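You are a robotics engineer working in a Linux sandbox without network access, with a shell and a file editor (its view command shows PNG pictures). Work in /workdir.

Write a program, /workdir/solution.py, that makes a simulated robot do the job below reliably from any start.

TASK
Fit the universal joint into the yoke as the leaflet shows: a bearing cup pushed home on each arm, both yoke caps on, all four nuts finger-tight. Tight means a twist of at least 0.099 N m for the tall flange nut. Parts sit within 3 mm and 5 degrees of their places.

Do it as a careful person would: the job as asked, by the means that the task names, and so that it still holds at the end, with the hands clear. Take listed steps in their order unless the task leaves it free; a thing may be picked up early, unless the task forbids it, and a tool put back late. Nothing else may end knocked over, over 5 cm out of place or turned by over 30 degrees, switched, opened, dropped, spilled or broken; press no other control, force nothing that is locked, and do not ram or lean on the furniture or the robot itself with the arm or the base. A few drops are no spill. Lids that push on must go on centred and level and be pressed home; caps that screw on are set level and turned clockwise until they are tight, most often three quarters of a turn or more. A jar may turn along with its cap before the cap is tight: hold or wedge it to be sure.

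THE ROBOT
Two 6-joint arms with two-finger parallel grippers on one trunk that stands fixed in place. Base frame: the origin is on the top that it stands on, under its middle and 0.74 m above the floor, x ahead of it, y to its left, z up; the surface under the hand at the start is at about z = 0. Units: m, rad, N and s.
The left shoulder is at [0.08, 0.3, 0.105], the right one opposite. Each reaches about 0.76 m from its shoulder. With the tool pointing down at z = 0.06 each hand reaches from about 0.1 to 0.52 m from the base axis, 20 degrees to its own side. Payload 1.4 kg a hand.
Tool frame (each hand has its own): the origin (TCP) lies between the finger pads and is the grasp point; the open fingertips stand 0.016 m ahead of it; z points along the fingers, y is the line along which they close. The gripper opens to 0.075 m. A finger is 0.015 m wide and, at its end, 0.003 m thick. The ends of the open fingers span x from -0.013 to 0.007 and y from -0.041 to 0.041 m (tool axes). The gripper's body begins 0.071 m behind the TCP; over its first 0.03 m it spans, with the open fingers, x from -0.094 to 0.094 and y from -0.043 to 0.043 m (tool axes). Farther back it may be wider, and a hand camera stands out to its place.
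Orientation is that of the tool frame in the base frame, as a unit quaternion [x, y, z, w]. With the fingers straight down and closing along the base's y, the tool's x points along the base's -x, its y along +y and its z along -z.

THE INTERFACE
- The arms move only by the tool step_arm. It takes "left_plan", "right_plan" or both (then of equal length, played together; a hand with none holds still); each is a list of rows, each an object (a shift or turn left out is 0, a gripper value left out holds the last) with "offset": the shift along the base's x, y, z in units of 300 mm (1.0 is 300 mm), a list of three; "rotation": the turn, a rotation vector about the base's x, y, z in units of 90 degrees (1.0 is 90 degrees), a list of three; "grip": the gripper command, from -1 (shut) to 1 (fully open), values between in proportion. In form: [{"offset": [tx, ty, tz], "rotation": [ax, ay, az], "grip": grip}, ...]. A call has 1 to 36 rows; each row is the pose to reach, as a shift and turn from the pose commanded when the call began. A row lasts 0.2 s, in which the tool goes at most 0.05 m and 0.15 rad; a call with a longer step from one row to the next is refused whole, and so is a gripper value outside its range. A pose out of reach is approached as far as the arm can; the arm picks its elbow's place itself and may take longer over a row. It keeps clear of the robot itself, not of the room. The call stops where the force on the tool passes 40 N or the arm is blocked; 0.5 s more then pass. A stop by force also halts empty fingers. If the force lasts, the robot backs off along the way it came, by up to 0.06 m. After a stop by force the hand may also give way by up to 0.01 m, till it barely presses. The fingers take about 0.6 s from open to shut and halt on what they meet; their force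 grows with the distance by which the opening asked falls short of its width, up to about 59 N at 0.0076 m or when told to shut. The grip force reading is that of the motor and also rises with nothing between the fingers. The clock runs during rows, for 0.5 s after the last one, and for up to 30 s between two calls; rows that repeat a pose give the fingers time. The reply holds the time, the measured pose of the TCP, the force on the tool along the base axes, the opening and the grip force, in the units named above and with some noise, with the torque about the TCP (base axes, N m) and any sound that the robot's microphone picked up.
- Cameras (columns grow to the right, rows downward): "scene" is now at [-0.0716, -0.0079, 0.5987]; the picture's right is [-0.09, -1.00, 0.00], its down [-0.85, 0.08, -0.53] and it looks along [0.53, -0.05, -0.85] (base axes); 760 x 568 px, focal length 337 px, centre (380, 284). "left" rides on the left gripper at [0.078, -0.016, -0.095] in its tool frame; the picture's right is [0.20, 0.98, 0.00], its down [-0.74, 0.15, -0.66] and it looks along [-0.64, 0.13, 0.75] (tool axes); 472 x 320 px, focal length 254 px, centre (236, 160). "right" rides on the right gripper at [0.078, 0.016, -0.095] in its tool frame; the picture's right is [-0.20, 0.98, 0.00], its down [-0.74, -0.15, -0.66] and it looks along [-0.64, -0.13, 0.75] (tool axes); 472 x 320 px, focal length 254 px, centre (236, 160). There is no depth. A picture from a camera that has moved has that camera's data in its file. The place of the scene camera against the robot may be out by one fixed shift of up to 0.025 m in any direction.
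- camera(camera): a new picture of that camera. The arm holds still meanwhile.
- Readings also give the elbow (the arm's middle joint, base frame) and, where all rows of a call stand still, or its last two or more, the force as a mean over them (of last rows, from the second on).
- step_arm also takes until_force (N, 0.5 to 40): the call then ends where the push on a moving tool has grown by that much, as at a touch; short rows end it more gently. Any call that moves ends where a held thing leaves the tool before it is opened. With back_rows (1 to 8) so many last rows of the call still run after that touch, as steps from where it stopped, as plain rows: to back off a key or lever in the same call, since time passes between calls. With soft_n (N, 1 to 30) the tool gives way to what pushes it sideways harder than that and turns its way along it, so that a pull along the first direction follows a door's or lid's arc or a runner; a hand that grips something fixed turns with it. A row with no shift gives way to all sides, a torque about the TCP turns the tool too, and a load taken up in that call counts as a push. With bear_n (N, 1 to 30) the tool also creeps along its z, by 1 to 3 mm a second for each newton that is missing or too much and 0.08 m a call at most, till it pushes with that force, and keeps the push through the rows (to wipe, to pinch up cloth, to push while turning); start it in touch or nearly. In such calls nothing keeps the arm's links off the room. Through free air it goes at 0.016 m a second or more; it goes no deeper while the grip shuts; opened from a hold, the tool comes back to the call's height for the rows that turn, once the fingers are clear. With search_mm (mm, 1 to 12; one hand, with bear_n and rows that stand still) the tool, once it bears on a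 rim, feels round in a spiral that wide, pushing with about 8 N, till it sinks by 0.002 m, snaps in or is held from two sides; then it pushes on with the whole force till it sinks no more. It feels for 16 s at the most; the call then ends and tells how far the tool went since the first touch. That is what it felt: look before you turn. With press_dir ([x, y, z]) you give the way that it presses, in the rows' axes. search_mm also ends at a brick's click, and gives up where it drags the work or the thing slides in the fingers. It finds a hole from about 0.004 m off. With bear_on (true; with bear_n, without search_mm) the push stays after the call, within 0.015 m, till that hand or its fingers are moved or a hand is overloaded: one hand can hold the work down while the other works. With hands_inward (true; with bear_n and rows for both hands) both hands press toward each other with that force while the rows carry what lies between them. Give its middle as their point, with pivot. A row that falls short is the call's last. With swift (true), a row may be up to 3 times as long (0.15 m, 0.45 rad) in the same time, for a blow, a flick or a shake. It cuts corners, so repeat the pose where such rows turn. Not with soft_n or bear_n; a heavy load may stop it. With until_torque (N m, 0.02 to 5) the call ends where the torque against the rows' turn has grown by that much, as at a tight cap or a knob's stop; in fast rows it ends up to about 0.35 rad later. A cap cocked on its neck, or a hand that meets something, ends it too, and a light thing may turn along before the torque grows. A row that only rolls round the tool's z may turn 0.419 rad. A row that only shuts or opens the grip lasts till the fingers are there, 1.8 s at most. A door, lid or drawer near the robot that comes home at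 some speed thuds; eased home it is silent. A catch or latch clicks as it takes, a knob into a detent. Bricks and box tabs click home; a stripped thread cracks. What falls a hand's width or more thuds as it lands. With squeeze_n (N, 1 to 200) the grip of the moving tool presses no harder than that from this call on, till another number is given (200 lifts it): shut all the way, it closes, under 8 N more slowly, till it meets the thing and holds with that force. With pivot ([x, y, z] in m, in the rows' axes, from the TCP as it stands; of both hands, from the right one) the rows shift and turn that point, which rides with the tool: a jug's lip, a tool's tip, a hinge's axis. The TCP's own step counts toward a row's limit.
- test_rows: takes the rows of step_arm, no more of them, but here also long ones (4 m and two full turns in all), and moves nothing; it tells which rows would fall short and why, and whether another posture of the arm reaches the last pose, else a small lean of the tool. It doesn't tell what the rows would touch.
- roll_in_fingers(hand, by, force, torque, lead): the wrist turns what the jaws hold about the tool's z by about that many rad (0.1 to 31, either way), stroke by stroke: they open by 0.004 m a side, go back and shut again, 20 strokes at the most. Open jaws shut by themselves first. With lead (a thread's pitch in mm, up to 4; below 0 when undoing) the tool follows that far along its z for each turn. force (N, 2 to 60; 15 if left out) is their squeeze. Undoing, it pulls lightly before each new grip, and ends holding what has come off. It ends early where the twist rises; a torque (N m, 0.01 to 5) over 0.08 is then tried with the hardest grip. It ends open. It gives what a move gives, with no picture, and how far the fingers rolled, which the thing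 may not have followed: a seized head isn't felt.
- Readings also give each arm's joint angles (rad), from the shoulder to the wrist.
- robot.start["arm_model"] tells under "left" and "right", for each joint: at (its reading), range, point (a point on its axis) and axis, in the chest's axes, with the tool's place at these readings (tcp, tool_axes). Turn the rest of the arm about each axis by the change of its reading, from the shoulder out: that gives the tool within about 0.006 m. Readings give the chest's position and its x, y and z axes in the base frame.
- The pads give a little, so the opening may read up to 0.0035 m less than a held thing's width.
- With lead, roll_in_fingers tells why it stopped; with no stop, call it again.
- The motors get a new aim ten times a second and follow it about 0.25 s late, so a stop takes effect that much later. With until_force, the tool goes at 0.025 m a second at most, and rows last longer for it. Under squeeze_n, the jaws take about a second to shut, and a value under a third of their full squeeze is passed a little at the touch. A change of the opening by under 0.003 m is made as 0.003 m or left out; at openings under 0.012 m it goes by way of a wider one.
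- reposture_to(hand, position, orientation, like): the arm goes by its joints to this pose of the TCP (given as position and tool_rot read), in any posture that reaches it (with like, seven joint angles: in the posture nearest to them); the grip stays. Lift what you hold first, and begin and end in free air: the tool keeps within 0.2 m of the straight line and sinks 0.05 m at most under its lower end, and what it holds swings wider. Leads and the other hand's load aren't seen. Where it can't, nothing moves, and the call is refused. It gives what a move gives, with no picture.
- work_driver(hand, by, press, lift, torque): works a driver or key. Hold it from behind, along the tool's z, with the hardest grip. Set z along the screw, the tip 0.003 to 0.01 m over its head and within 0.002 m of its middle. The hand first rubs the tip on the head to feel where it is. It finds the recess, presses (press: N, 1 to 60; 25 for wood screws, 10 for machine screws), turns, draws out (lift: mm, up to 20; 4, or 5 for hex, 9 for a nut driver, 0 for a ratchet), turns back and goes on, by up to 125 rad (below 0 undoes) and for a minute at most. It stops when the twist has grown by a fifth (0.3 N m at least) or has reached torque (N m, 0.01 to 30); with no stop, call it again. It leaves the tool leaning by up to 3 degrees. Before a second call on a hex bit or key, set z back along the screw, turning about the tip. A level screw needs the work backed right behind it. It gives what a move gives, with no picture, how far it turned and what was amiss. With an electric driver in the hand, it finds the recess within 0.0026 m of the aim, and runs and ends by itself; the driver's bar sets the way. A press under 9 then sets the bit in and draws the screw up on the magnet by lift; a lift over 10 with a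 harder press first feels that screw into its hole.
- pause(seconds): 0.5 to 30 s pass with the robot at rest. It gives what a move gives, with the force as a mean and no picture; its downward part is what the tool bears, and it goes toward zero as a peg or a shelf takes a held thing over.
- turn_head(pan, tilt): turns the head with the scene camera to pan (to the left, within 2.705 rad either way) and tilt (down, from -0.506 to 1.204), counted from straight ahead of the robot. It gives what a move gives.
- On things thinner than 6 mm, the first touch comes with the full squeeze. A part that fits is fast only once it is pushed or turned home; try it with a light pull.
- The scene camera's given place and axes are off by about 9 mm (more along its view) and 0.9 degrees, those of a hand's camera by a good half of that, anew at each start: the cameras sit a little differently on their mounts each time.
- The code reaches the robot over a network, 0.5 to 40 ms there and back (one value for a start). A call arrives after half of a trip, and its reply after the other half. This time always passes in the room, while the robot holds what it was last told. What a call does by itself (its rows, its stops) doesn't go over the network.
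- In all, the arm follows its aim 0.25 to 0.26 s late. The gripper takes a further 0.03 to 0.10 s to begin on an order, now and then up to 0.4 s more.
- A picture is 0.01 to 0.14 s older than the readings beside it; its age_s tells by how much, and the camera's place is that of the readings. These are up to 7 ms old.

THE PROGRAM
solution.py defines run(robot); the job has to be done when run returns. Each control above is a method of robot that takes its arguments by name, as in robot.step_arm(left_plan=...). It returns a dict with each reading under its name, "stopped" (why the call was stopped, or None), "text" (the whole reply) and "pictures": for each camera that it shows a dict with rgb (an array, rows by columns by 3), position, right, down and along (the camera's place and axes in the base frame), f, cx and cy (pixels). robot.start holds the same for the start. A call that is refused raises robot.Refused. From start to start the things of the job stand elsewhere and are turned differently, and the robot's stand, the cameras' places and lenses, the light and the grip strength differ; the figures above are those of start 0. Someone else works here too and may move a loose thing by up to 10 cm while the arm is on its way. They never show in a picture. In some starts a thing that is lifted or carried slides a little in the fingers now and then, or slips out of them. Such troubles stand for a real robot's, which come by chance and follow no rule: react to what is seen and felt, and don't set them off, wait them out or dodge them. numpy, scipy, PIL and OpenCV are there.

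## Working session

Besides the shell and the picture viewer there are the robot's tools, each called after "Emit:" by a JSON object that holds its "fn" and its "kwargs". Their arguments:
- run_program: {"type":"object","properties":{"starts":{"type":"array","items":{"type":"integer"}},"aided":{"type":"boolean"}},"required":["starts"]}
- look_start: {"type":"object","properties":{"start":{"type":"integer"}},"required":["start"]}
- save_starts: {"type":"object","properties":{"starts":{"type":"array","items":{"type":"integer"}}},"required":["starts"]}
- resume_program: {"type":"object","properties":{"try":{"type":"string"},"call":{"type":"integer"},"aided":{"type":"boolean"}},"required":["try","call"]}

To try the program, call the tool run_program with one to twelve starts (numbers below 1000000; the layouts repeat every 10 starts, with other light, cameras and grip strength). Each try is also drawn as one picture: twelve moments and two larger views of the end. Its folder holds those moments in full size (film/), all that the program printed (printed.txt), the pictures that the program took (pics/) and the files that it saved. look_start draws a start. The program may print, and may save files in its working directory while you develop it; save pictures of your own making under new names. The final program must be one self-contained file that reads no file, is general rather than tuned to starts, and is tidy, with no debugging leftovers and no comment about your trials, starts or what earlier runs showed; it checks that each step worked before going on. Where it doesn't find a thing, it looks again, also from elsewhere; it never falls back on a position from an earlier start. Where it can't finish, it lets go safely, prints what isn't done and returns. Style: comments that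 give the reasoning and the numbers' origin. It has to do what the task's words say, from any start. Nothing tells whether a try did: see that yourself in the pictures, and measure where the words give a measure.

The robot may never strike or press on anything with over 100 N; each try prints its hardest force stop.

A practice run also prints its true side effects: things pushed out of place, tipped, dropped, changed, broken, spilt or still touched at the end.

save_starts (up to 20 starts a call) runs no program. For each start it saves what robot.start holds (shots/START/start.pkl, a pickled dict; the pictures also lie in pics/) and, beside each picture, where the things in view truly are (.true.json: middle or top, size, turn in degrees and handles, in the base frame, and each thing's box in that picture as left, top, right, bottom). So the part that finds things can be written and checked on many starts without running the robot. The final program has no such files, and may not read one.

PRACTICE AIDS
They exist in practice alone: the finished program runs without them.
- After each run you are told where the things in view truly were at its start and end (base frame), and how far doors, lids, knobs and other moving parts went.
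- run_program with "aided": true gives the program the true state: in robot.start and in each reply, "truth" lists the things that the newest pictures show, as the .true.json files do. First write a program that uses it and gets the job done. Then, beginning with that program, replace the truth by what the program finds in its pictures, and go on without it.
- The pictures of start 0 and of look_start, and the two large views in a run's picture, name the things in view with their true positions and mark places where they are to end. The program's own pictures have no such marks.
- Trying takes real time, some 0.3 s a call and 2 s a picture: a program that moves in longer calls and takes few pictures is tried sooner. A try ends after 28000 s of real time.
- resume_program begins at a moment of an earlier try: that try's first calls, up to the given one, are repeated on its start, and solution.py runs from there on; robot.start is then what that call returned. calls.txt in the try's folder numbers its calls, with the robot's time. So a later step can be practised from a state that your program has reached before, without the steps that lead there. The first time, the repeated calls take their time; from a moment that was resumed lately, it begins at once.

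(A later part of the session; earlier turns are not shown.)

```bash
cd /workdir && sed -n 1,420p src/job.py
```

```text
# ---------------------------------------------------------------- the job

NUT_HOME = 91.5 * MM        # the height of a nut's middle when it is down on the cap
NEARLY_HOME = NUT_HOME + 3 * MM     # pictures give that height to 1.5 mm; a crossed thread would jam 6 mm up
PITCH = 1.25 * MM           # of the M8 studs
TIGHT = 0.15                # N m at which a stroke stops: half as much again as the task asks
ROUND_NUT = 0.022           # an opening that leaves 4 mm beside its corners
BEARING = 10                # N upward that tell of a touch; the joints' friction gives 3 that way
OVER_NUT = pose(0.014 * EZ)     # from a grip on a nut to where the tips are 6 mm above it


def plan_of_work(yoke):
    """The leaflet's steps: the spider, the cups in the saddles, the free cups, the caps, the nuts crosswise."""
    centre, circling, sideways = yoke @ AXIS, [1.5 * EX, 1.5 * EY], [2.7 * EY, 0 * EZ]
    yield Goal("the spider", SPIDERS, centre, EZ, lead=15, catch=2, shorts=[0], sway=circling)
    for k, arm in zip((0, 2, 1, 3), ("first saddle", "second saddle", "first free arm", "second free arm")):
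        seat = centre @ spin(k * 90 * DEG * EZ) @ lying_at(32.3 * MM * EX, math.pi)
        catch, shorts = (8, [0, 3, 6]) if k % 2 else (10, [0, 3, 6, 9])
        yield Goal(f"the cup of the {arm}", CUPS, seat, -EX, lead=20, catch=catch, shorts=shorts, sway=sideways)
    for side, name in ((1, "first"), (-1, "second")):
        seat = centre @ lying_at(np.array([side * STUD_X, 0, CAP_HEIGHT / 2]) * MM, math.pi / 2)
        yield Goal(f"the {name} cap", CAPS, seat, EZ, lead=35, catch=12, shorts=[0, 3, 6], sway=circling)
    for a, b, name in ((1, 1, "first"), (-1, -1, "second"), (1, -1, "third"), (-1, 1, "fourth")):
        seat = yoke @ pose(np.array([a * STUD_X, b * STUD_Y, STUD_TOP + 2]) * MM)      # where its thread takes
        yield Goal(f"the {name} nut", NUTS, seat, EZ, lead=8, catch=2.5, shorts=[0], sway=circling)


def in_pads(planned, place, share=1.0):
    """Between the pads a part can only slide and turn in their plane."""
    return nudged(planned, share * gap(planned, place) * [1, 0, 1, 0, 1, 0])


def apart(A, B, lever):
    """How far two poses differ, with a turn counted at the end of a lever."""
    return size(gap(A, B) * [1, 1, 1, lever, lever, lever])


class Fitter(Scout):
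    """Brings the parts to their places."""

    def __init__(self, robot):
        super().__init__(robot)
        self.goals, self.steps, self.goal, self.planner = [], [], None, None
        self.hint = None        # near where the next part is to be looked for
        self.taken = None       # the held part's pose in the hand when it was gripped, or when it last slid
        self.misfits = 0        # how often it would not go in

    # ---- measuring

    @property
    def seat(self):
        """A cup's place follows the spider, which has a millimetre of play; in a saddle it follows half way."""
        goal, spider = self.goal, self.goals[0]
        if goal.kind is not CUPS:
            return goal.seat
        on_arm = spider.thing.place @ inverse(spider.seat) @ goal.seat
        in_saddle = abs(goal.seat[:3, 0] @ self.bench.yoke[:3, 0]) > 0.5
        place = goal.seat[:3, 3] + (on_arm - goal.seat)[:3, 3] * [1, 1, 0] * (0.5 if in_saddle else 1.0) + 0.3 * MM * EZ
        return pose(place, goal.seat[:3, :3] if in_saddle else lying_at(place, heading(on_arm[:3, 0]))[:3, :3])

    @property
    def way_out(self):
        return self.seat[:3, :3] @ self.goal.way_out

    def standing_out(self, place):
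        return float((place - self.seat)[:3, 3] @ self.way_out)

    def follow_spider(self, picture):
        spider = self.goals[0]
        if self.goal.kind is CUPS and picture.tied:
            match = picture.fit(single(SPIDER), spider.thing.place, spider.seat, belief([1, 1, 0.3], [0.5, 0.5, 3]),
                                self.bench.assembly(spider.thing) + self.carried(picture))
            if match.share > 0.45 and match.count > 50:
                spider.thing.place = match.place

    def spider_is_askew(self):
        """Till a cup holds it, a push on its arm may turn it. At 3.5 degrees the arm's chamfer misses a cup in the saddle."""
        spider = self.goals[0]
        return self.goal.kind is CUPS and len(self.bench.fitted) == 1 and abs(gap(spider.seat, spider.thing.place)[5]) > 3.5 * DEG

    def measure(self, picture, distances):
        """The pose of a part that is on its way in, about so far from its seat; None if it isn't there."""
        goal, seat, along = self.goal, self.seat, np.abs(self.goal.way_out)
        pieces, others = single(goal.kind.shape), self.bench.assembly(goal.thing)
        firmness = belief(0.7 + 3 * along, 2 + 10 * along * (goal.kind is NUTS), seat[:3, :3])
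        turns = (-20, 0, 20) if goal.kind is NUTS else (0,)
        starts = [seat @ pose(goal.way_out * distance) @ spin(angle * DEG * EZ) for distance in distances for angle in turns]
        matches = [picture.fit(pieces, start, start, firmness, others, reaches=(3, 2, 2))
                   for _, start in picture.search(pieces, starts, 2, others)[:3]]
        match = max(matches, key=lambda one: one.share, default=None)
        if match is None or match.count < 30:
            return None
        score = picture.slide(picture.template(pieces, match.place, others), 0)[0]
        merit = match.share - picture.shows_through(goal.kind.shape, match.place, others) + 2 * score
        return match.place if merit > 0.45 else None

    def check(self):
        """Look where the part truly is; gives how far it stands out. One that is not there is to be found anew."""
        goal, point, self.visits = self.goal, self.seat[:3, 3], []
        lowest = NUT_HOME - point[2] if goal.kind is NUTS else 0
        for _ in range(4):
            picture = self.visit(point + 0.012 * EZ, goal.thing, self.way_out)
            if picture is None or not picture.tied:
                continue
            self.follow_spider(picture)
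            place = self.measure(picture, np.arange(lowest, goal.lead, 1.5 * MM))
            if place is not None:
                goal.thing.place = place
                return self.standing_out(place)
        self.bench.fitted.remove(goal.thing)
        goal.thing, goal.pushes = None, 0
        self.lose_track(point)
        raise Trouble(f"{goal.name} is not in its place")

    def lose_track(self, point, radius=0.14):
        """Someone may have moved a part by 0.1 m, or it may have rolled."""
        self.hint = point * [1, 1, 0]
        self.forget(point, radius)

    def confirm(self, picture, thing):
        """From over a part it shows best which way round it lies."""
        seen = None if thing is self.goal.rejected else self.bench.identify(picture, thing.place[:3, 3])
        if seen is None or size((seen.place - thing.place)[:2, 3]) > 0.015:
            return
        if seen.kind is not thing.kind or min(apart(thing.place, seen.place @ S, 0.03) for S in seen.kind.symmetries) > 0.025:
            self.bench.loose.remove(thing)
            self.bench.enter(seen)
            raise Trouble(f"the {thing.kind.name} does not lie as it seemed to")

    def relocate(self, picture, thing, place, radius):
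        """A loose part's pose as this picture has it, if it lies within so many metres of where it seemed to."""
        merit, match = self.bench.locate(picture, thing.kind, place, radius, spread=0.7 * radius / MM, tries=3)
        if merit < 0.7:
            self.lose_track(thing.place[:3, 3])
            self.bench.chart(picture)
            raise Trouble(f"the {thing.kind.name} is no longer where it was")
        thing.place = settled(match.place, thing.place)
        return match.place

    def watch(self):
        """A picture with a part in the hand: is it still there, and has it slid?

        Pictures tell little along the line of sight, so the pose at the grip keeps a pull on the estimate.
        """
        hand, held = self.busy, self.held
        picture = self.look(hand)
        if hand.width < 0.006:
            self.note_loss(picture.tool @ held.place)
            raise Trouble(f"the {held.kind.name} has slipped out of the fingers")
        pieces, others, axes = single(held.kind.shape), self.bench.assembly(), picture.tool[:3, :3]
        expected, firmness = picture.tool @ in_pads(self.taken, held.place, 0.6), belief([1.5, 0.3, 1.5], [0.7, 1.5, 0.7], axes)
        match = picture.fit(pieces, picture.tool @ held.place, expected, firmness, others)
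        if match.share < 0.7:
            starts = [nudged(expected, np.r_[axes[:, 2] * z, axes[:, 1] * angle * DEG])
                      for z in (-0.004, 0, 0.004, 0.008) for angle in range(-60, 61, 10)]
            for _, start in picture.search(pieces, starts, 10, others, level=False)[:4]:
                start = picture.tool @ in_pads(self.taken, inverse(picture.tool) @ start)
                other = picture.fit(pieces, start, start, firmness, others)
                match = other if other.share > match.share + 0.08 else match
        if held.kind is NUTS and match.share < 0.8:     # one that lay on its side may have its flange at the other end
            start = nudged(match.place, np.r_[0, 0, 0, math.pi * axes[:, 1]])
            other = picture.fit(pieces, start, start, firmness, others)
            match = other if other.share > max(0.8, match.share + 0.15) else match
        if match.share > 0.3:
            held.place = inverse(picture.tool) @ match.place
        if apart(self.taken, held.place, 0.025) > 0.004:
            self.taken = in_pads(self.taken, held.place)
        self.follow_spider(picture)
        return picture

    def note_loss(self, place):
        """A part that is lost close to its seat may have stayed in it."""
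        kind, self.held = self.held.kind, None
        offset = (place - self.seat)[:3, 3]
        if size(np.cross(offset, self.way_out)) < 0.006 and size(offset) < self.goal.lead + 0.012:
            self.goal.thing = Thing(kind, self.seat)
            self.bench.fitted.append(self.goal.thing)
        else:
            self.lose_track(place[:3, 3])

    # ---- taking

    def withdraw(self, hand, distance=0.025):
        """Out along the fingers as far as the arm lets it, and a little up."""
        place = hand.chain.tool(hand.aimed())
        for share in (1, 0.5):
            away = pose(0.003 * EZ) @ place @ pose(-share * distance * EZ)
            if hand.margin(hand.chain.solve(away)) > 0:
                hand.glide(away, pressing=True, rest=1)
                return

    def pick(self):
        thing = self.find(self.goal.kind, self.hint)
        choice = self.planner.pick(thing)
        if choice.cost > 2 * STOP_COST + 2:
            choice = self.planner.shove(thing, choice)
        hand, planned = choice.hand, thing.place
        if not np.isfinite(choice.cost):
            if thing is self.goal.rejected:
                raise DeadEnd(f"the {thing.kind.name} can't be taken out again")
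            self.bench.loose.remove(thing)
            self.inspect(thing.place[:3, 3], thing.kind)        # from another side more of its surroundings may show
            raise NoRoom(f"there is no way to take the {thing.kind.name}")
        if not hand.calibrated:
            self.planner = None
            return self.calibrate(hand)
        if choice.grasp is None:
            return self.shove(thing, choice)
        self.go(hand, HOVER @ thing.place @ choice.grasp, min(choice.width + self.goal.spare(thing), OPENING))
        picture = self.look(hand)
        self.confirm(picture, thing)
        place = self.relocate(picture, thing, planned, 0.02)
        if apart(planned, thing.place, 0.03) > 0.008:
            return self.bench.clear_round(thing)        # the grasp is to be chosen anew
        for height in (0.012, 0, 0, 0, 0, 0):
            ending = hand.glide(pose(height * EZ) @ place @ choice.grasp, pace=0.01)
            if ending or hand.reading("ft_force")[2] > BEARING:
                self.withdraw(hand)
                raise Trouble(ending or "the hand met something")
            place = self.relocate(self.look(hand), thing, place, 0.004)
            miss = (inverse(hand.place) @ place @ choice.grasp)[:3, 3]
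            if size(miss * [1, 0.4, 1]) < 0.9 * MM:     # along y the pads centre the part
                break
        self.grip(hand, thing, choice.width)
        self.taken, self.misfits = in_pads(inverse(choice.grasp), inverse(hand.place) @ place), 0
        self.held = Thing(thing.kind, self.taken)
        self.bench.loose.remove(thing)
        hand.glide(HOVER @ hand.place, pace=0.008)

    def shove(self, thing, choice):
        """Push a part into the open, slowly so that it does not roll on; there it is looked for anew."""
        hand = choice.hand
        self.go(hand, HOVER @ choice.place, 0.0)
        self.look(hand)
        self.lose_track(thing.place[:3, 3] + choice.short / 2, SHOVE)
        ending = (hand.glide(choice.place, pace=0.008) or hand.glide(pose(choice.short) @ choice.place, pace=0.004, pressing=True)
                  or hand.glide(pose(0.9 * choice.short) @ choice.place, pressing=True, rest=0))
        hand.glide(HOVER @ hand.place, pressing=True)
        if ending:
            raise Trouble(ending)
        self.inspect(thing.place[:3, 3] + choice.short, thing.kind)

    def grip(self, hand, thing, width):
        """At 30 N the pads give by 0.3 to 1 mm. A wider reading means that they hold more, such as a cup's cradle."""
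        hand.open_to(0, squeeze_n=30)
        if not -3.5 * MM < hand.width - width < (0 if thing.kind is CUPS else 2.2 * MM):
            hand.open_to(min(width + self.goal.spare(thing), OPENING))
            self.withdraw(hand)
            self.lose_track(thing.place[:3, 3])
            raise Trouble(f"the fingers did not close on the {thing.kind.name} as they should")
        if thing.kind is not NUTS:
            hand.open_to(0, squeeze_n=50)

    # ---- putting

    def let_go(self, spare):
        """The wrist is soft and would spring up, so first the part's weight is handed over to what it rests on."""
        hand = self.busy
        hand.press(hand.place, -self.held.kind.weight * EZ)
        thing, self.held = Thing(self.held.kind, hand.place @ self.held.place), None
        hand.open_to(min(hand.width + spare + MM, OPENING))
        self.withdraw(hand)
        return thing

    def put(self, aside=False):
        """A part that twice would not go in is put down, to be looked at and taken anew."""
        self.watch()
        choice = self.planner.put(self.busy, inverse(self.held.place), self.busy.width + MM, aside or self.misfits > 1)
        if not np.isfinite(choice.cost):
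            raise NoRoom(f"there is no way to put the {self.held.kind.name} anywhere")
        (self.put_down if choice.short is None else self.insert)(choice)

    def has_slid(self, planned):
        return apart(planned, self.held.place, 0.025) > 0.003

    def put_down(self, choice):
        hand, planned = self.busy, self.held.place
        self.go(hand, HOVER @ choice.place @ inverse(planned))
        self.watch()
        if self.has_slid(planned):
            return
        lowest = min(carry(choice.place, self.held.kind.shape.corners)[:, 2].min(), 0)
        for height in (0.006, -1.5 * MM):       # a little into the bench, so that it is sure to be down
            if hand.glide(pose((height - lowest) * EZ) @ choice.place @ inverse(self.held.place), pace=0.008):
                hand.glide(HOVER @ hand.place)
                raise Trouble(f"the {self.held.kind.name} did not come down as it should")
        thing = self.let_go(SPARE)
        thing.place = thing.kind.at_rest(thing.place)
        self.bench.enter(thing)
        self.hint = thing.place[:3, 3]

    def holding(self, choice, distance, aside):
        """The tool's pose with the part so far out of its seat, and a little aside."""
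        return pose(self.way_out * distance + aside) @ self.seat @ choice.place @ inverse(self.held.place)

    def insert(self, choice):
        """Line the part up just outside its place and work it in.

        If it stays on a rim, it most likely sits nearer to the camera than it seems to, or farther from it;
        a cup most of all, since it has no corners.
        """
        goal, hand, planned = self.goal, self.busy, self.held.place
        self.go(hand, self.holding(choice, goal.lead + 0.008, 0))
        sight = np.cross(self.way_out, np.cross(hand.place[:3, :3] @ SIGHT, self.way_out))
        for aside in (np.outer([0, -1, 1, -2, 2], sight) * (1.6 if goal.kind is CUPS else 0.9) + 0.7 * EZ) * MM:
            if self.spider_is_askew():
                self.misfits = 2
                raise Trouble("the spider has turned aside")
            if not self.line_up(choice, aside, planned):
                return
            if self.work_in(choice, aside) < goal.catch:
                goal.thing = self.let_go(SLACK)
                goal.thing.place = goal.thing.place @ inverse(choice.place)
                return self.bench.fitted.append(goal.thing)
            hand.glide(self.holding(choice, goal.lead + 0.007, aside), pace=0.008, pressing=True)
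        self.misfits += 1
        raise Trouble(f"{goal.name} does not go in")

    def line_up(self, choice, aside, planned):
        """By sight, and along the way in, so that the joints' friction acts as it will later. False if the part slid."""
        tied = self.watch().tied
        for distance in (0.004, 0.002, 0, 0, 0):
            if self.has_slid(planned):
                return False
            self.busy.glide(self.holding(choice, self.goal.lead + distance, aside), pace=0.008)
            picture = self.watch()
            tied |= picture.tied
            miss = gap(picture.tool @ self.held.place, self.holding(choice, self.goal.lead, aside) @ self.held.place)
            if distance == 0 and size(np.cross(miss[:3], self.way_out)) < 0.7 * MM and size(np.cross(miss[3:], self.way_out)) < 1.5 * DEG:
                break
        if not tied:
            self.misfits += 1
            raise Trouble("the yoke does not show from here")
        return True

    def work_in(self, choice, aside):
        """Sway the part in, step by step; gives how far it then stands out.

        The wrist yields 2 to 5 mm to a newton, so where the part lags, some force is added. A part that
        comes down on a stud stays where it first touches, so it is to get there without swaying.
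        """
        goal, out, force, stride = self.goal, self.goal.lead, 0, 6.5 * MM
        for step in range(10):
            target = max(out - stride, choice.short - 2 * MM)
            sway = goal.sway @ self.seat[:3, :3].T * (1 + force / 8) * (step > 0 or goal.kind is CUPS)
            ending = self.busy.press(self.holding(choice, target, aside), -force * self.way_out, sway, pressing=step > 0)
            before, out = out, self.standing_out(self.watch().tool @ self.held.place)
            stuck = before - out < MM or (not force and out - target > 2.5 * MM)
            if ending or out < min(choice.short + 1.2 * MM, goal.catch - 0.8 * MM) or (stuck and (out < goal.catch or force == 4)):
                break
            force += 2 * stuck
            stride = MM if stuck else before - out if force else max(6.5 * MM, goal.lead - out)
        return out

    # ---- bringing home

    def push(self, force):
        """Push the part in with the tips of the shut fingers."""
        goal, out = self.goal, self.way_out
        face = self.seat @ pose(goal.way_out * (goal.kind.shape.corners @ goal.way_out).max(),
                                turn(np.cross(goal.way_out, EX) * math.pi / 2))
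        back = pose(out * (max(self.standing_out(goal.thing.place), 0) + 0.005))
        ends = face @ PUSHES
        best = cheapest(Choice(cost + 0.5 * (hand is not self.busy) + 2 * (not hand.calibrated), hand, place=end)
                        for hand in self.hands
                        for cost, end in zip(self.room.risk(hand, np.array([ends, back @ ends]), 0.0, goal.thing).max(0), ends))
        hand = best.hand
        if not np.isfinite(best.cost):
            raise NoRoom(f"the fingers can't get behind {goal.name}")
        if not hand.calibrated:
            return self.calibrate(hand)
        self.go(hand, pose(out * 0.004) @ back @ best.place, 0.0)
        self.look(hand)
        hand.glide(back @ best.place)
        if not hand.glide(best.place, pace=0.003, rest=0, pressing=True):
            hand.press(best.place, -out * force)
        hand.glide(back @ best.place, pace=0.005, rest=0, pressing=True)
        goal.pushes += 1
        goal.thing.place = self.seat

    def stroke(self, hand):
        """The cost, the start and the length (rad) of the longest clear clockwise stroke from a grip on two flats.

        The tips stand 1.7 mm below the nut's middle. Far out, the wrist's range calls for a little lean.
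        """
        nut, angles, choices = self.goal.thing, np.arange(-12, 36) * 15 * DEG, []
        for pitch, cost in ((0, 0.0), (7 * DEG, 0.5)):
            grasp = pose(-1.7 * MM * EZ, hanging(0, pitch)) @ pose(-FINGER_SKIN[0] * EZ)
            tools = np.array([nut.place @ spin(-angle * EZ) @ grasp for angle in angles])
            risks = self.room.risk(hand, np.array([tools, OVER_NUT @ tools]), ROUND_NUT, nut).max(0)
            choices += [Choice(cost + 0.3 * risks[first:last + 1].max() + 6 / (last - first), hand, place=tools[first],
                               short=angles[last] - angles[first])
                        for first in range(0, 24, 4) for last in range(first + 3, first + 16)]
        return cheapest(choices)

    def note_nut(self, place):
        """On its stud a nut has only a height and a yaw."""
        self.goal.thing.place = lying_at([*self.goal.seat[:2, 3], place[2, 3]], heading(place[:3, 0]))

    def poise(self, hand):
        """Turn the open fingers back above the nut, and look how it stands. Gives the next stroke."""
        nut, stroke = self.goal.thing, self.stroke(hand)
        if np.isfinite(stroke.cost):
            hand.roll(OVER_NUT @ stroke.place)
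            match = self.look(hand).fit(single(NUT), nut.place, nut.place, belief([0.7, 0.7, 1.5], [1, 1, 10]), self.bench.assembly(nut))
            if match.share > 0.4:
                self.note_nut(match.place)
            stroke = self.stroke(hand)
        if not np.isfinite(stroke.cost):
            raise NoRoom(f"there is no room to turn {self.goal.name}")
        return stroke

    def turn_nut(self, hand, stroke):
        """One stroke, from above the nut to above it. Gives how far it went, and whether the torque stopped it."""
        nut, turned, ending = self.goal.thing, 0.0, None
        hand.glide(OVER_NUT @ stroke.place, stroke.place, pace=0.007)
        if size((hand.place - stroke.place)[:3, 3]) < 3.5 * MM:     # else a finger stands on the nut
            hand.open_to(0, squeeze_n=30)
```

```bash
cd /workdir && sed -n 420,560p src/job.py && cat src/scout.py
```

```text
            hand.open_to(0, squeeze_n=30)
        if 11.5 * MM < hand.width < 15.5 * MM:                      # 13 mm over the flats, 15 over the corners
            sinking, before = 0.8 * MM + stroke.short / (2 * math.pi) * PITCH, hand.joints[5]
            shares = [*np.linspace(0, 1, 1 + round(stroke.short / (15 * DEG)))[1:], 1]
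            path = [hand.chain.solve(nudged(nut.place, -share * np.r_[sinking * EZ, stroke.short * EZ]) @ inverse(nut.place) @ stroke.place)
                    for share in shares]
            ending = hand.run(path, pressing=True, until_torque=TIGHT, swift=bool(nut.place[2, 3] > NEARLY_HOME))
            turned = abs(hand.joints[5] - before)
            self.note_nut(nudged(nut.place, -turned * np.r_[PITCH / (2 * math.pi) * EZ, EZ]))
        hand.open_to(ROUND_NUT)
        hand.run([hand.chain.solve(OVER_NUT @ hand.chain.tool(hand.aimed()))] * 2, pressing=True)
        return turned, "torque" in (ending or "")

    def screw(self):
        """Turn the nut down stroke by stroke. It is tight when it is down and twice refuses the torque."""
        goal, nut = self.goal, self.goal.thing
        self.note_nut(nut.place)
        stroke = min(map(self.stroke, self.hands), key=lambda stroke: stroke.cost + (not stroke.hand.calibrated))
        hand, due, refusals, misses = stroke.hand, nut.place[2, 3], 0, 0
        if not np.isfinite(stroke.cost):
            raise NoRoom(f"no hand can turn {goal.name}")
        if not hand.calibrated:
            return self.calibrate(hand)
        self.go(hand, OVER_NUT @ stroke.place, ROUND_NUT)
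        stroke = self.poise(hand)
        while refusals < 2:
            if nut.place[2, 3] - due > 3 * MM or misses > 3:
                raise Trouble(f"{goal.name} does not follow the fingers")
            turned, refused = self.turn_nut(hand, stroke)
            refusals = refusals + 1 if refused and turned < 12 * DEG else int(refused)
            due, misses = due - turned / (2 * math.pi) * PITCH, misses + (turned < 30 * DEG and not refused)
            stroke = self.poise(hand)
        if nut.place[2, 3] > NEARLY_HOME:
            raise Trouble(f"{goal.name} jams before it is down")
        self.settle(lying_at([*goal.seat[:2, 3], NUT_HOME], heading(nut.place[:3, 0])))

    def settle(self, place):
        self.goal.thing.place, self.goal.done = place, True
        self.bench.firm.append(self.goal.thing)

    def finish(self):
        goal, out = self.goal, self.check()
        if goal.kind is NUTS:
            self.screw()
        elif out < 1.5 * MM and goal.kind is CAPS:
            self.settle(goal.seat)
        elif out < 1.5 * MM and (goal.pushes or goal.kind is SPIDERS):
            goal.done = True
        elif goal.pushes < 5:
            self.push(8 + 4 * goal.pushes)
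        else:
            raise DeadEnd(f"{goal.name} does not go home")

    # ---- the whole

    def achieve(self, goal):
        """Each step goes by what is in the hand and in the yoke, so after a trouble the work goes on from there.

        Where there is no room, or the work drags on beyond the usual dozen steps, ever closer poses are put up with.
        """
        self.goal, self.planner, self.hint = goal, None, self.bench.yoke[:3, 3]
        self.room.failures, self.room.stoppages, self.visits = [], [], []
        goal.done, troubles, cramped = False, 0, 0
        for step in range(70):
            self.room.leeway = min(0.6 * cramped + 0.05 * max(step - 12, 0), 3) * MM
            try:
                if goal.thing:
                    self.finish()
                elif self.spider_is_askew() and not self.held:
                    return self.take_back(self.goals[0])
                else:
                    self.planner = self.planner or Planner(self.room, goal, self.seat)
                    (self.put if self.held else self.pick)()
                if goal.done:
                    return
            except Trouble as trouble:
                print(f"Working on {goal.name}: {trouble}.")
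                troubles, self.planner = troubles + 1, None
                if troubles > 15:
                    break
                if isinstance(trouble, NoRoom):
                    cramped += 1
                elif self.errand:
                    self.room.failures.append(self.errand)
        raise DeadEnd(f"{goal.name} takes too many steps")

    def take_back(self, goal):
        """Count a fitted part as loose, so that it is taken and set anew."""
        self.bench.fitted.remove(goal.thing)
        self.bench.loose.append(goal.thing)
        goal.rejected, goal.thing, goal.done = goal.thing, None, False
        self.steps.insert(0, goal)

    def work(self):
        """Work on one cup may shift another, so they are looked at again before the caps hide them, and at the end."""
        if self.bench is None:
            self.survey()
            self.goals = list(plan_of_work(self.bench.yoke))
            self.steps = self.goals[:5] + self.goals[1:4] + self.goals[5:] + self.goals[3:5]
        for _ in range(len(self.steps) + 8):
            if self.steps:
                self.achieve(self.steps[0])
                self.steps = self.steps[self.steps[0].done:]

    def leave(self):
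        """Put down what is in the hand, and get the hands clear."""
        for _ in range(6):
            try:
                if not self.held:
                    return self.park()
                self.planner = Planner(self.room, self.goal, self.seat)
                self.put(aside=True)
            except Trouble as trouble:
                print(f"Clearing up: {trouble}.")


def run(robot):
    fitter = Fitter(robot)
    try:
        fitter.work()
    except (Trouble, DeadEnd) as trouble:
        print(f"Stopped: {trouble}.")
    fitter.leave()
    missing = [goal.name for goal in fitter.goals if not goal.done] if fitter.goals else ["all of it"]
    print("Not done: " + ", ".join(missing) + "." if missing else "The joint is fitted and the nuts are tight.")


# ---------------------------------------------------------------- finding things

SEARCH_RADIUS = 0.55        # round the yoke; what lies farther off belongs to the next work place


class Scout:
    """Finds things: first from the head, then from close by with a hand's camera."""

    def __init__(self, robot):
        self.link = Link(robot)
        self.hands = [Hand(self.link, side) for side in ("right", "left")]
        self.busy = None            # the hand that is not parked
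        self.errand = None          # that hand, and the pose it was last sent to
        self.held = None            # the part in it; its place is the part's pose in the tool's frame
        self.visits = []            # (point, camera's place) of the latest close pictures
        self.searched = []          # points that were searched in vain from close by
        self.head_error, self.bench, self.room = np.eye(4), None, None

    # ---- from the head

    def head_picture(self, pan):
        self.link.do("turn_head", pan=pan, tilt=1.1)
        return Picture(self.link.do("camera", camera="scene")["pictures"]["scene"])

    def survey(self):
        """Find the yoke, take it to stand level on the bench, and map what is round it."""
        start = self.link.now["pictures"]
        pictures = [Picture(start["scene"]), self.head_picture(0.6), self.head_picture(-0.9)]
        for picture in pictures + [Picture(start[hand.side]) for hand in self.hands]:
            seen = find_yoke(picture)
            if seen is not None:
                break
        else:
            raise Trouble("the yoke is nowhere to be seen")
        yoke = lying_at(seen[:3, 3] * [1, 1, 0], heading(seen[:3, 0]))
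        if picture in pictures:
            self.head_error = inverse(picture.told) @ yoke @ inverse(seen) @ picture.told
        self.bench = Bench(yoke)
        self.room = Room(self.hands, self.bench)
        pictures = [self.levelled(picture) for picture in pictures]
        self.bench.find_leaflet(pictures, self.room.outline())
        self.bench.find_walls(pictures, self.room.outline())
        for picture in pictures[::-1]:
            self.bench.chart(picture)
        for hand in self.hands:
            hand.home = self.room.waiting_posture(hand)
            if size(hand.home - hand.motors) > DEG:
                hand.run([hand.home] * 2)

    def levelled(self, picture):
        """A head picture with its camera put where the yoke shows it to be."""
        yoke, picture.camera = self.bench.yoke, picture.told @ self.head_error
        match = picture.fit(single(YOKE), yoke, yoke, belief([8, 8, 3], [0.2, 0.2, 1]), self.bench.assembly()[1:],
                            reaches=(8, 6, 4, 3, 2, 2))
        if match.share > 0.45:
            picture.camera = yoke @ inverse(match.place) @ picture.camera
        return picture

    def rescan(self, point):
        self.bench.chart(self.levelled(self.head_picture(float(np.clip(heading(point + 0.2 * EX), -1.2, 1.2)))))

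    # ---- getting about

    def load(self):
        return self.held and (self.held.kind.shape, self.held.place)

    def carried(self, picture):
        return [(self.held.kind.shape, picture.tool @ self.held.place)] if self.held else []

    def park(self):
        if self.busy:
            self.room.travel(self.busy, self.busy.from_motors(self.busy.home), OPENING)
        self.busy = None

    def go(self, hand, tool, width=None):
        if hand is not self.busy:
            self.park()
        self.busy, self.errand, hand.play = hand, (hand, tool), np.zeros(6)
        joints = hand.chain.solve(tool)
        if hand.margin(joints) < 0:
            raise Trouble("the place is out of reach")
        self.room.travel(hand, joints, width, self.load())

    def views(self, hand, point, *distances, without=None):
        """Poses to look at a point from, their costs, and where the camera is in each."""
        tools, costs = self.room.views(hand, point, *distances)
        eyes = (tools @ hand.mount)[:, :3, 3]
        costs += 3 * in_the_way(self.bench.assembly(without) + self.bench.leaflet, point, eyes, 0.002)
        way = np.abs(hand.chain.solve(tools) - hand.joints) @ [0.2, 0.1, 0.1, 0.1, 0.1, 0.15]
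        return tools, costs + way + 0.5 * (hand is not self.busy) + 0.7 * (not hand.calibrated), eyes

    def calibrate(self, hand):
        """Sight the yoke from postures as unlike as may be, and fit the arm's errors to that."""
        yoke, tried, sightings, pictures = self.bench.yoke, [], [], []
        other = self.hands[hand is self.hands[0]]
        while len(sightings) < 6 and len(tried) < 12:
            tools, costs, _ = self.views(hand, carry(yoke, 0.04 * EZ), (0.22, 0.26, 0.3))
            if not len(tools):
                break
            joints = hand.chain.solve(tools)
            if tried:
                apart = np.linalg.norm((joints[:, None] - tried) * [2, 1, 1, 1, 1, 0.3], axis=-1)
                costs = 0.4 * costs - apart.min(1)
            tried.append(joints[costs.argmin()])
            self.go(hand, tools[costs.argmin()], OPENING)
            picture = hand.look(mend_mount=len(tried) < 4)
            match = self.bench.sight(picture, yoke, rough=len(sightings) < 3)
            if match.share > 0.5:
                sightings.append((picture.motors, inverse(picture.camera) @ match.place))
                picture.camera = yoke @ inverse(sightings[-1][1])
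                pictures.append(picture)
                misses = hand.calibrate(yoke, sightings, other if other.calibrated else None)
        if len(sightings) < 3 or np.median(misses) > 2 * MM:
            raise Trouble(f"the {hand.side} hand gets no clear sight of the yoke")
        hand.calibrated = True
        if not other.calibrated:
            other.chain.base = other.told_base + hand.chain.base - hand.told_base
        for picture in pictures:
            self.bench.chart(picture)

    def look(self, hand):
        """A hand's picture, tied to the yoke where enough of that shows from close by. Wrong fits stay under 0.6."""
        picture, yoke = hand.look(), self.bench.yoke
        picture.tied = False
        if size(picture.camera[:3, 3] - yoke[:3, 3]) < 0.33:
            expected = picture.tool @ inverse(hand.chain.tool(hand.joints - hand.play)) @ yoke      # by the motors alone
            match = self.bench.sight(picture, expected, self.carried(picture))
            picture.tied = match.share > 0.62 and match.count > 40
            if picture.tied:
                hand.correct(picture, yoke, match.place)
        return picture

    def visit(self, point, without=None, across=None):
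        """A close picture of a point from a side that is new, and across a direction; None if no hand gets there."""
        options = []
        for hand in self.hands:
            tools, costs, eyes = self.views(hand, point, without=without)
            for before, eye in self.visits:
                costs += 2 * (size(before - point) < 0.04) * np.exp(-((eyes - eye) ** 2).sum(1) / 0.1 ** 2)
            if across is not None:
                costs += 3 * (unit(eyes - point) @ across) ** 2
            options += [Choice(cost, hand, place=tool) for cost, tool in zip(costs, tools)]
        best = cheapest(options)
        if best.hand and not best.hand.calibrated:
            self.calibrate(best.hand)
            return self.visit(point, without, across)
        self.visits.append((point, (best.place @ best.hand.mount)[:3, 3] if best.hand else point))
        if best.hand is None:
            return None
        self.go(best.hand, best.place, OPENING)
        return self.look(best.hand)

    # ---- searching

    def doubt(self, points, kind):
        """What speaks against looking at each point: its distance from the yoke, and earlier looks at it or over it."""
        away = np.linalg.norm(points[:, :2] - self.bench.yoke[:2, 3], axis=1)
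        before = sum(np.exp(-((points - point)[:, :2] ** 2).sum(1) / 0.03 ** 2) for point in self.searched)
        before = before + 0.7 * self.bench.swept[kind][self.bench.index(points)]
        beside_robot = np.min([segment_distance(points, a, b) - radius for a, b, radius in self.room.frame(self.hands[0])], axis=0)
        return np.where((away < SEARCH_RADIUS) & (beside_robot > 0), 1.5 * away + before, np.inf)

    def find(self, kind, hint):
        """A loose part of this kind. Each look goes to the likeliest lead; the head looks now and then, as things may be moved."""
        bench = self.bench
        for attempt in range(60):
            if bench.known(kind):
                return min(bench.known(kind), key=lambda thing: size(thing.place[:3, 3] - hint))
            if attempt == 30:
                self.forget(bench.yoke[:3, 3], SEARCH_RADIUS)
            if attempt % 4 == 2:
                self.rescan(hint)
            points, costs = (np.array(column) for column in zip(*bench.glimpses(kind), *bench.hiding_places(kind, hint)))
            self.inspect(points[np.argmin(costs + self.doubt(points, kind))], kind, 0.004 * attempt)
        raise DeadEnd(f"no {kind.name} is to be found")

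    def inspect(self, point, kind, allowance=0.0):
        """Chart a close picture and name the blob that is nearest to the point. If that is not the part, try elsewhere in it.

        A nut has few edges and gets little merit. It is sought last, when any small blob of metal is likely to be one.
        """
        self.searched.append(point)
        try:
            bench, picture = self.bench, self.visit(point)
        except Trouble as trouble:
            return print(f"Looking for a {kind.name}: {trouble}.")
        if picture is None:
            return
        bench.chart(picture)
        blobs = [blob for blob in bench.blobs() if size((blob[0] - point)[:2]) < 0.04]
        middle, labels = min(blobs, key=lambda blob: size(blob[0] - point), default=(point, STAIN))
        bench.enter(bench.identify(picture, middle, kind, allowance + 0.2 * (kind is NUTS and np.any(labels != STAIN))))
        if not bench.known(kind):
            spots = [(score, spot) for score, spot in bench.sweep(picture, kind) if np.isfinite(self.doubt(spot[None], kind)[0])]
            if spots:
                bench.enter(bench.identify(picture, max(spots, key=lambda entry: entry[0])[1]))
        if bench.known(kind):
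            self.searched.pop()
        else:
            shown = bench.sample(picture, ~picture.cover(picture.fingers() + bench.assembly() + bench.leaflet, 0.01))
            bench.swept[kind] += shown * bench.near(picture.camera[:3, 3], 0.22)

    def forget(self, point, radius):
        self.searched = [other for other in self.searched if size((other - point)[:2]) > radius]
        self.bench.forget(point, radius)
```

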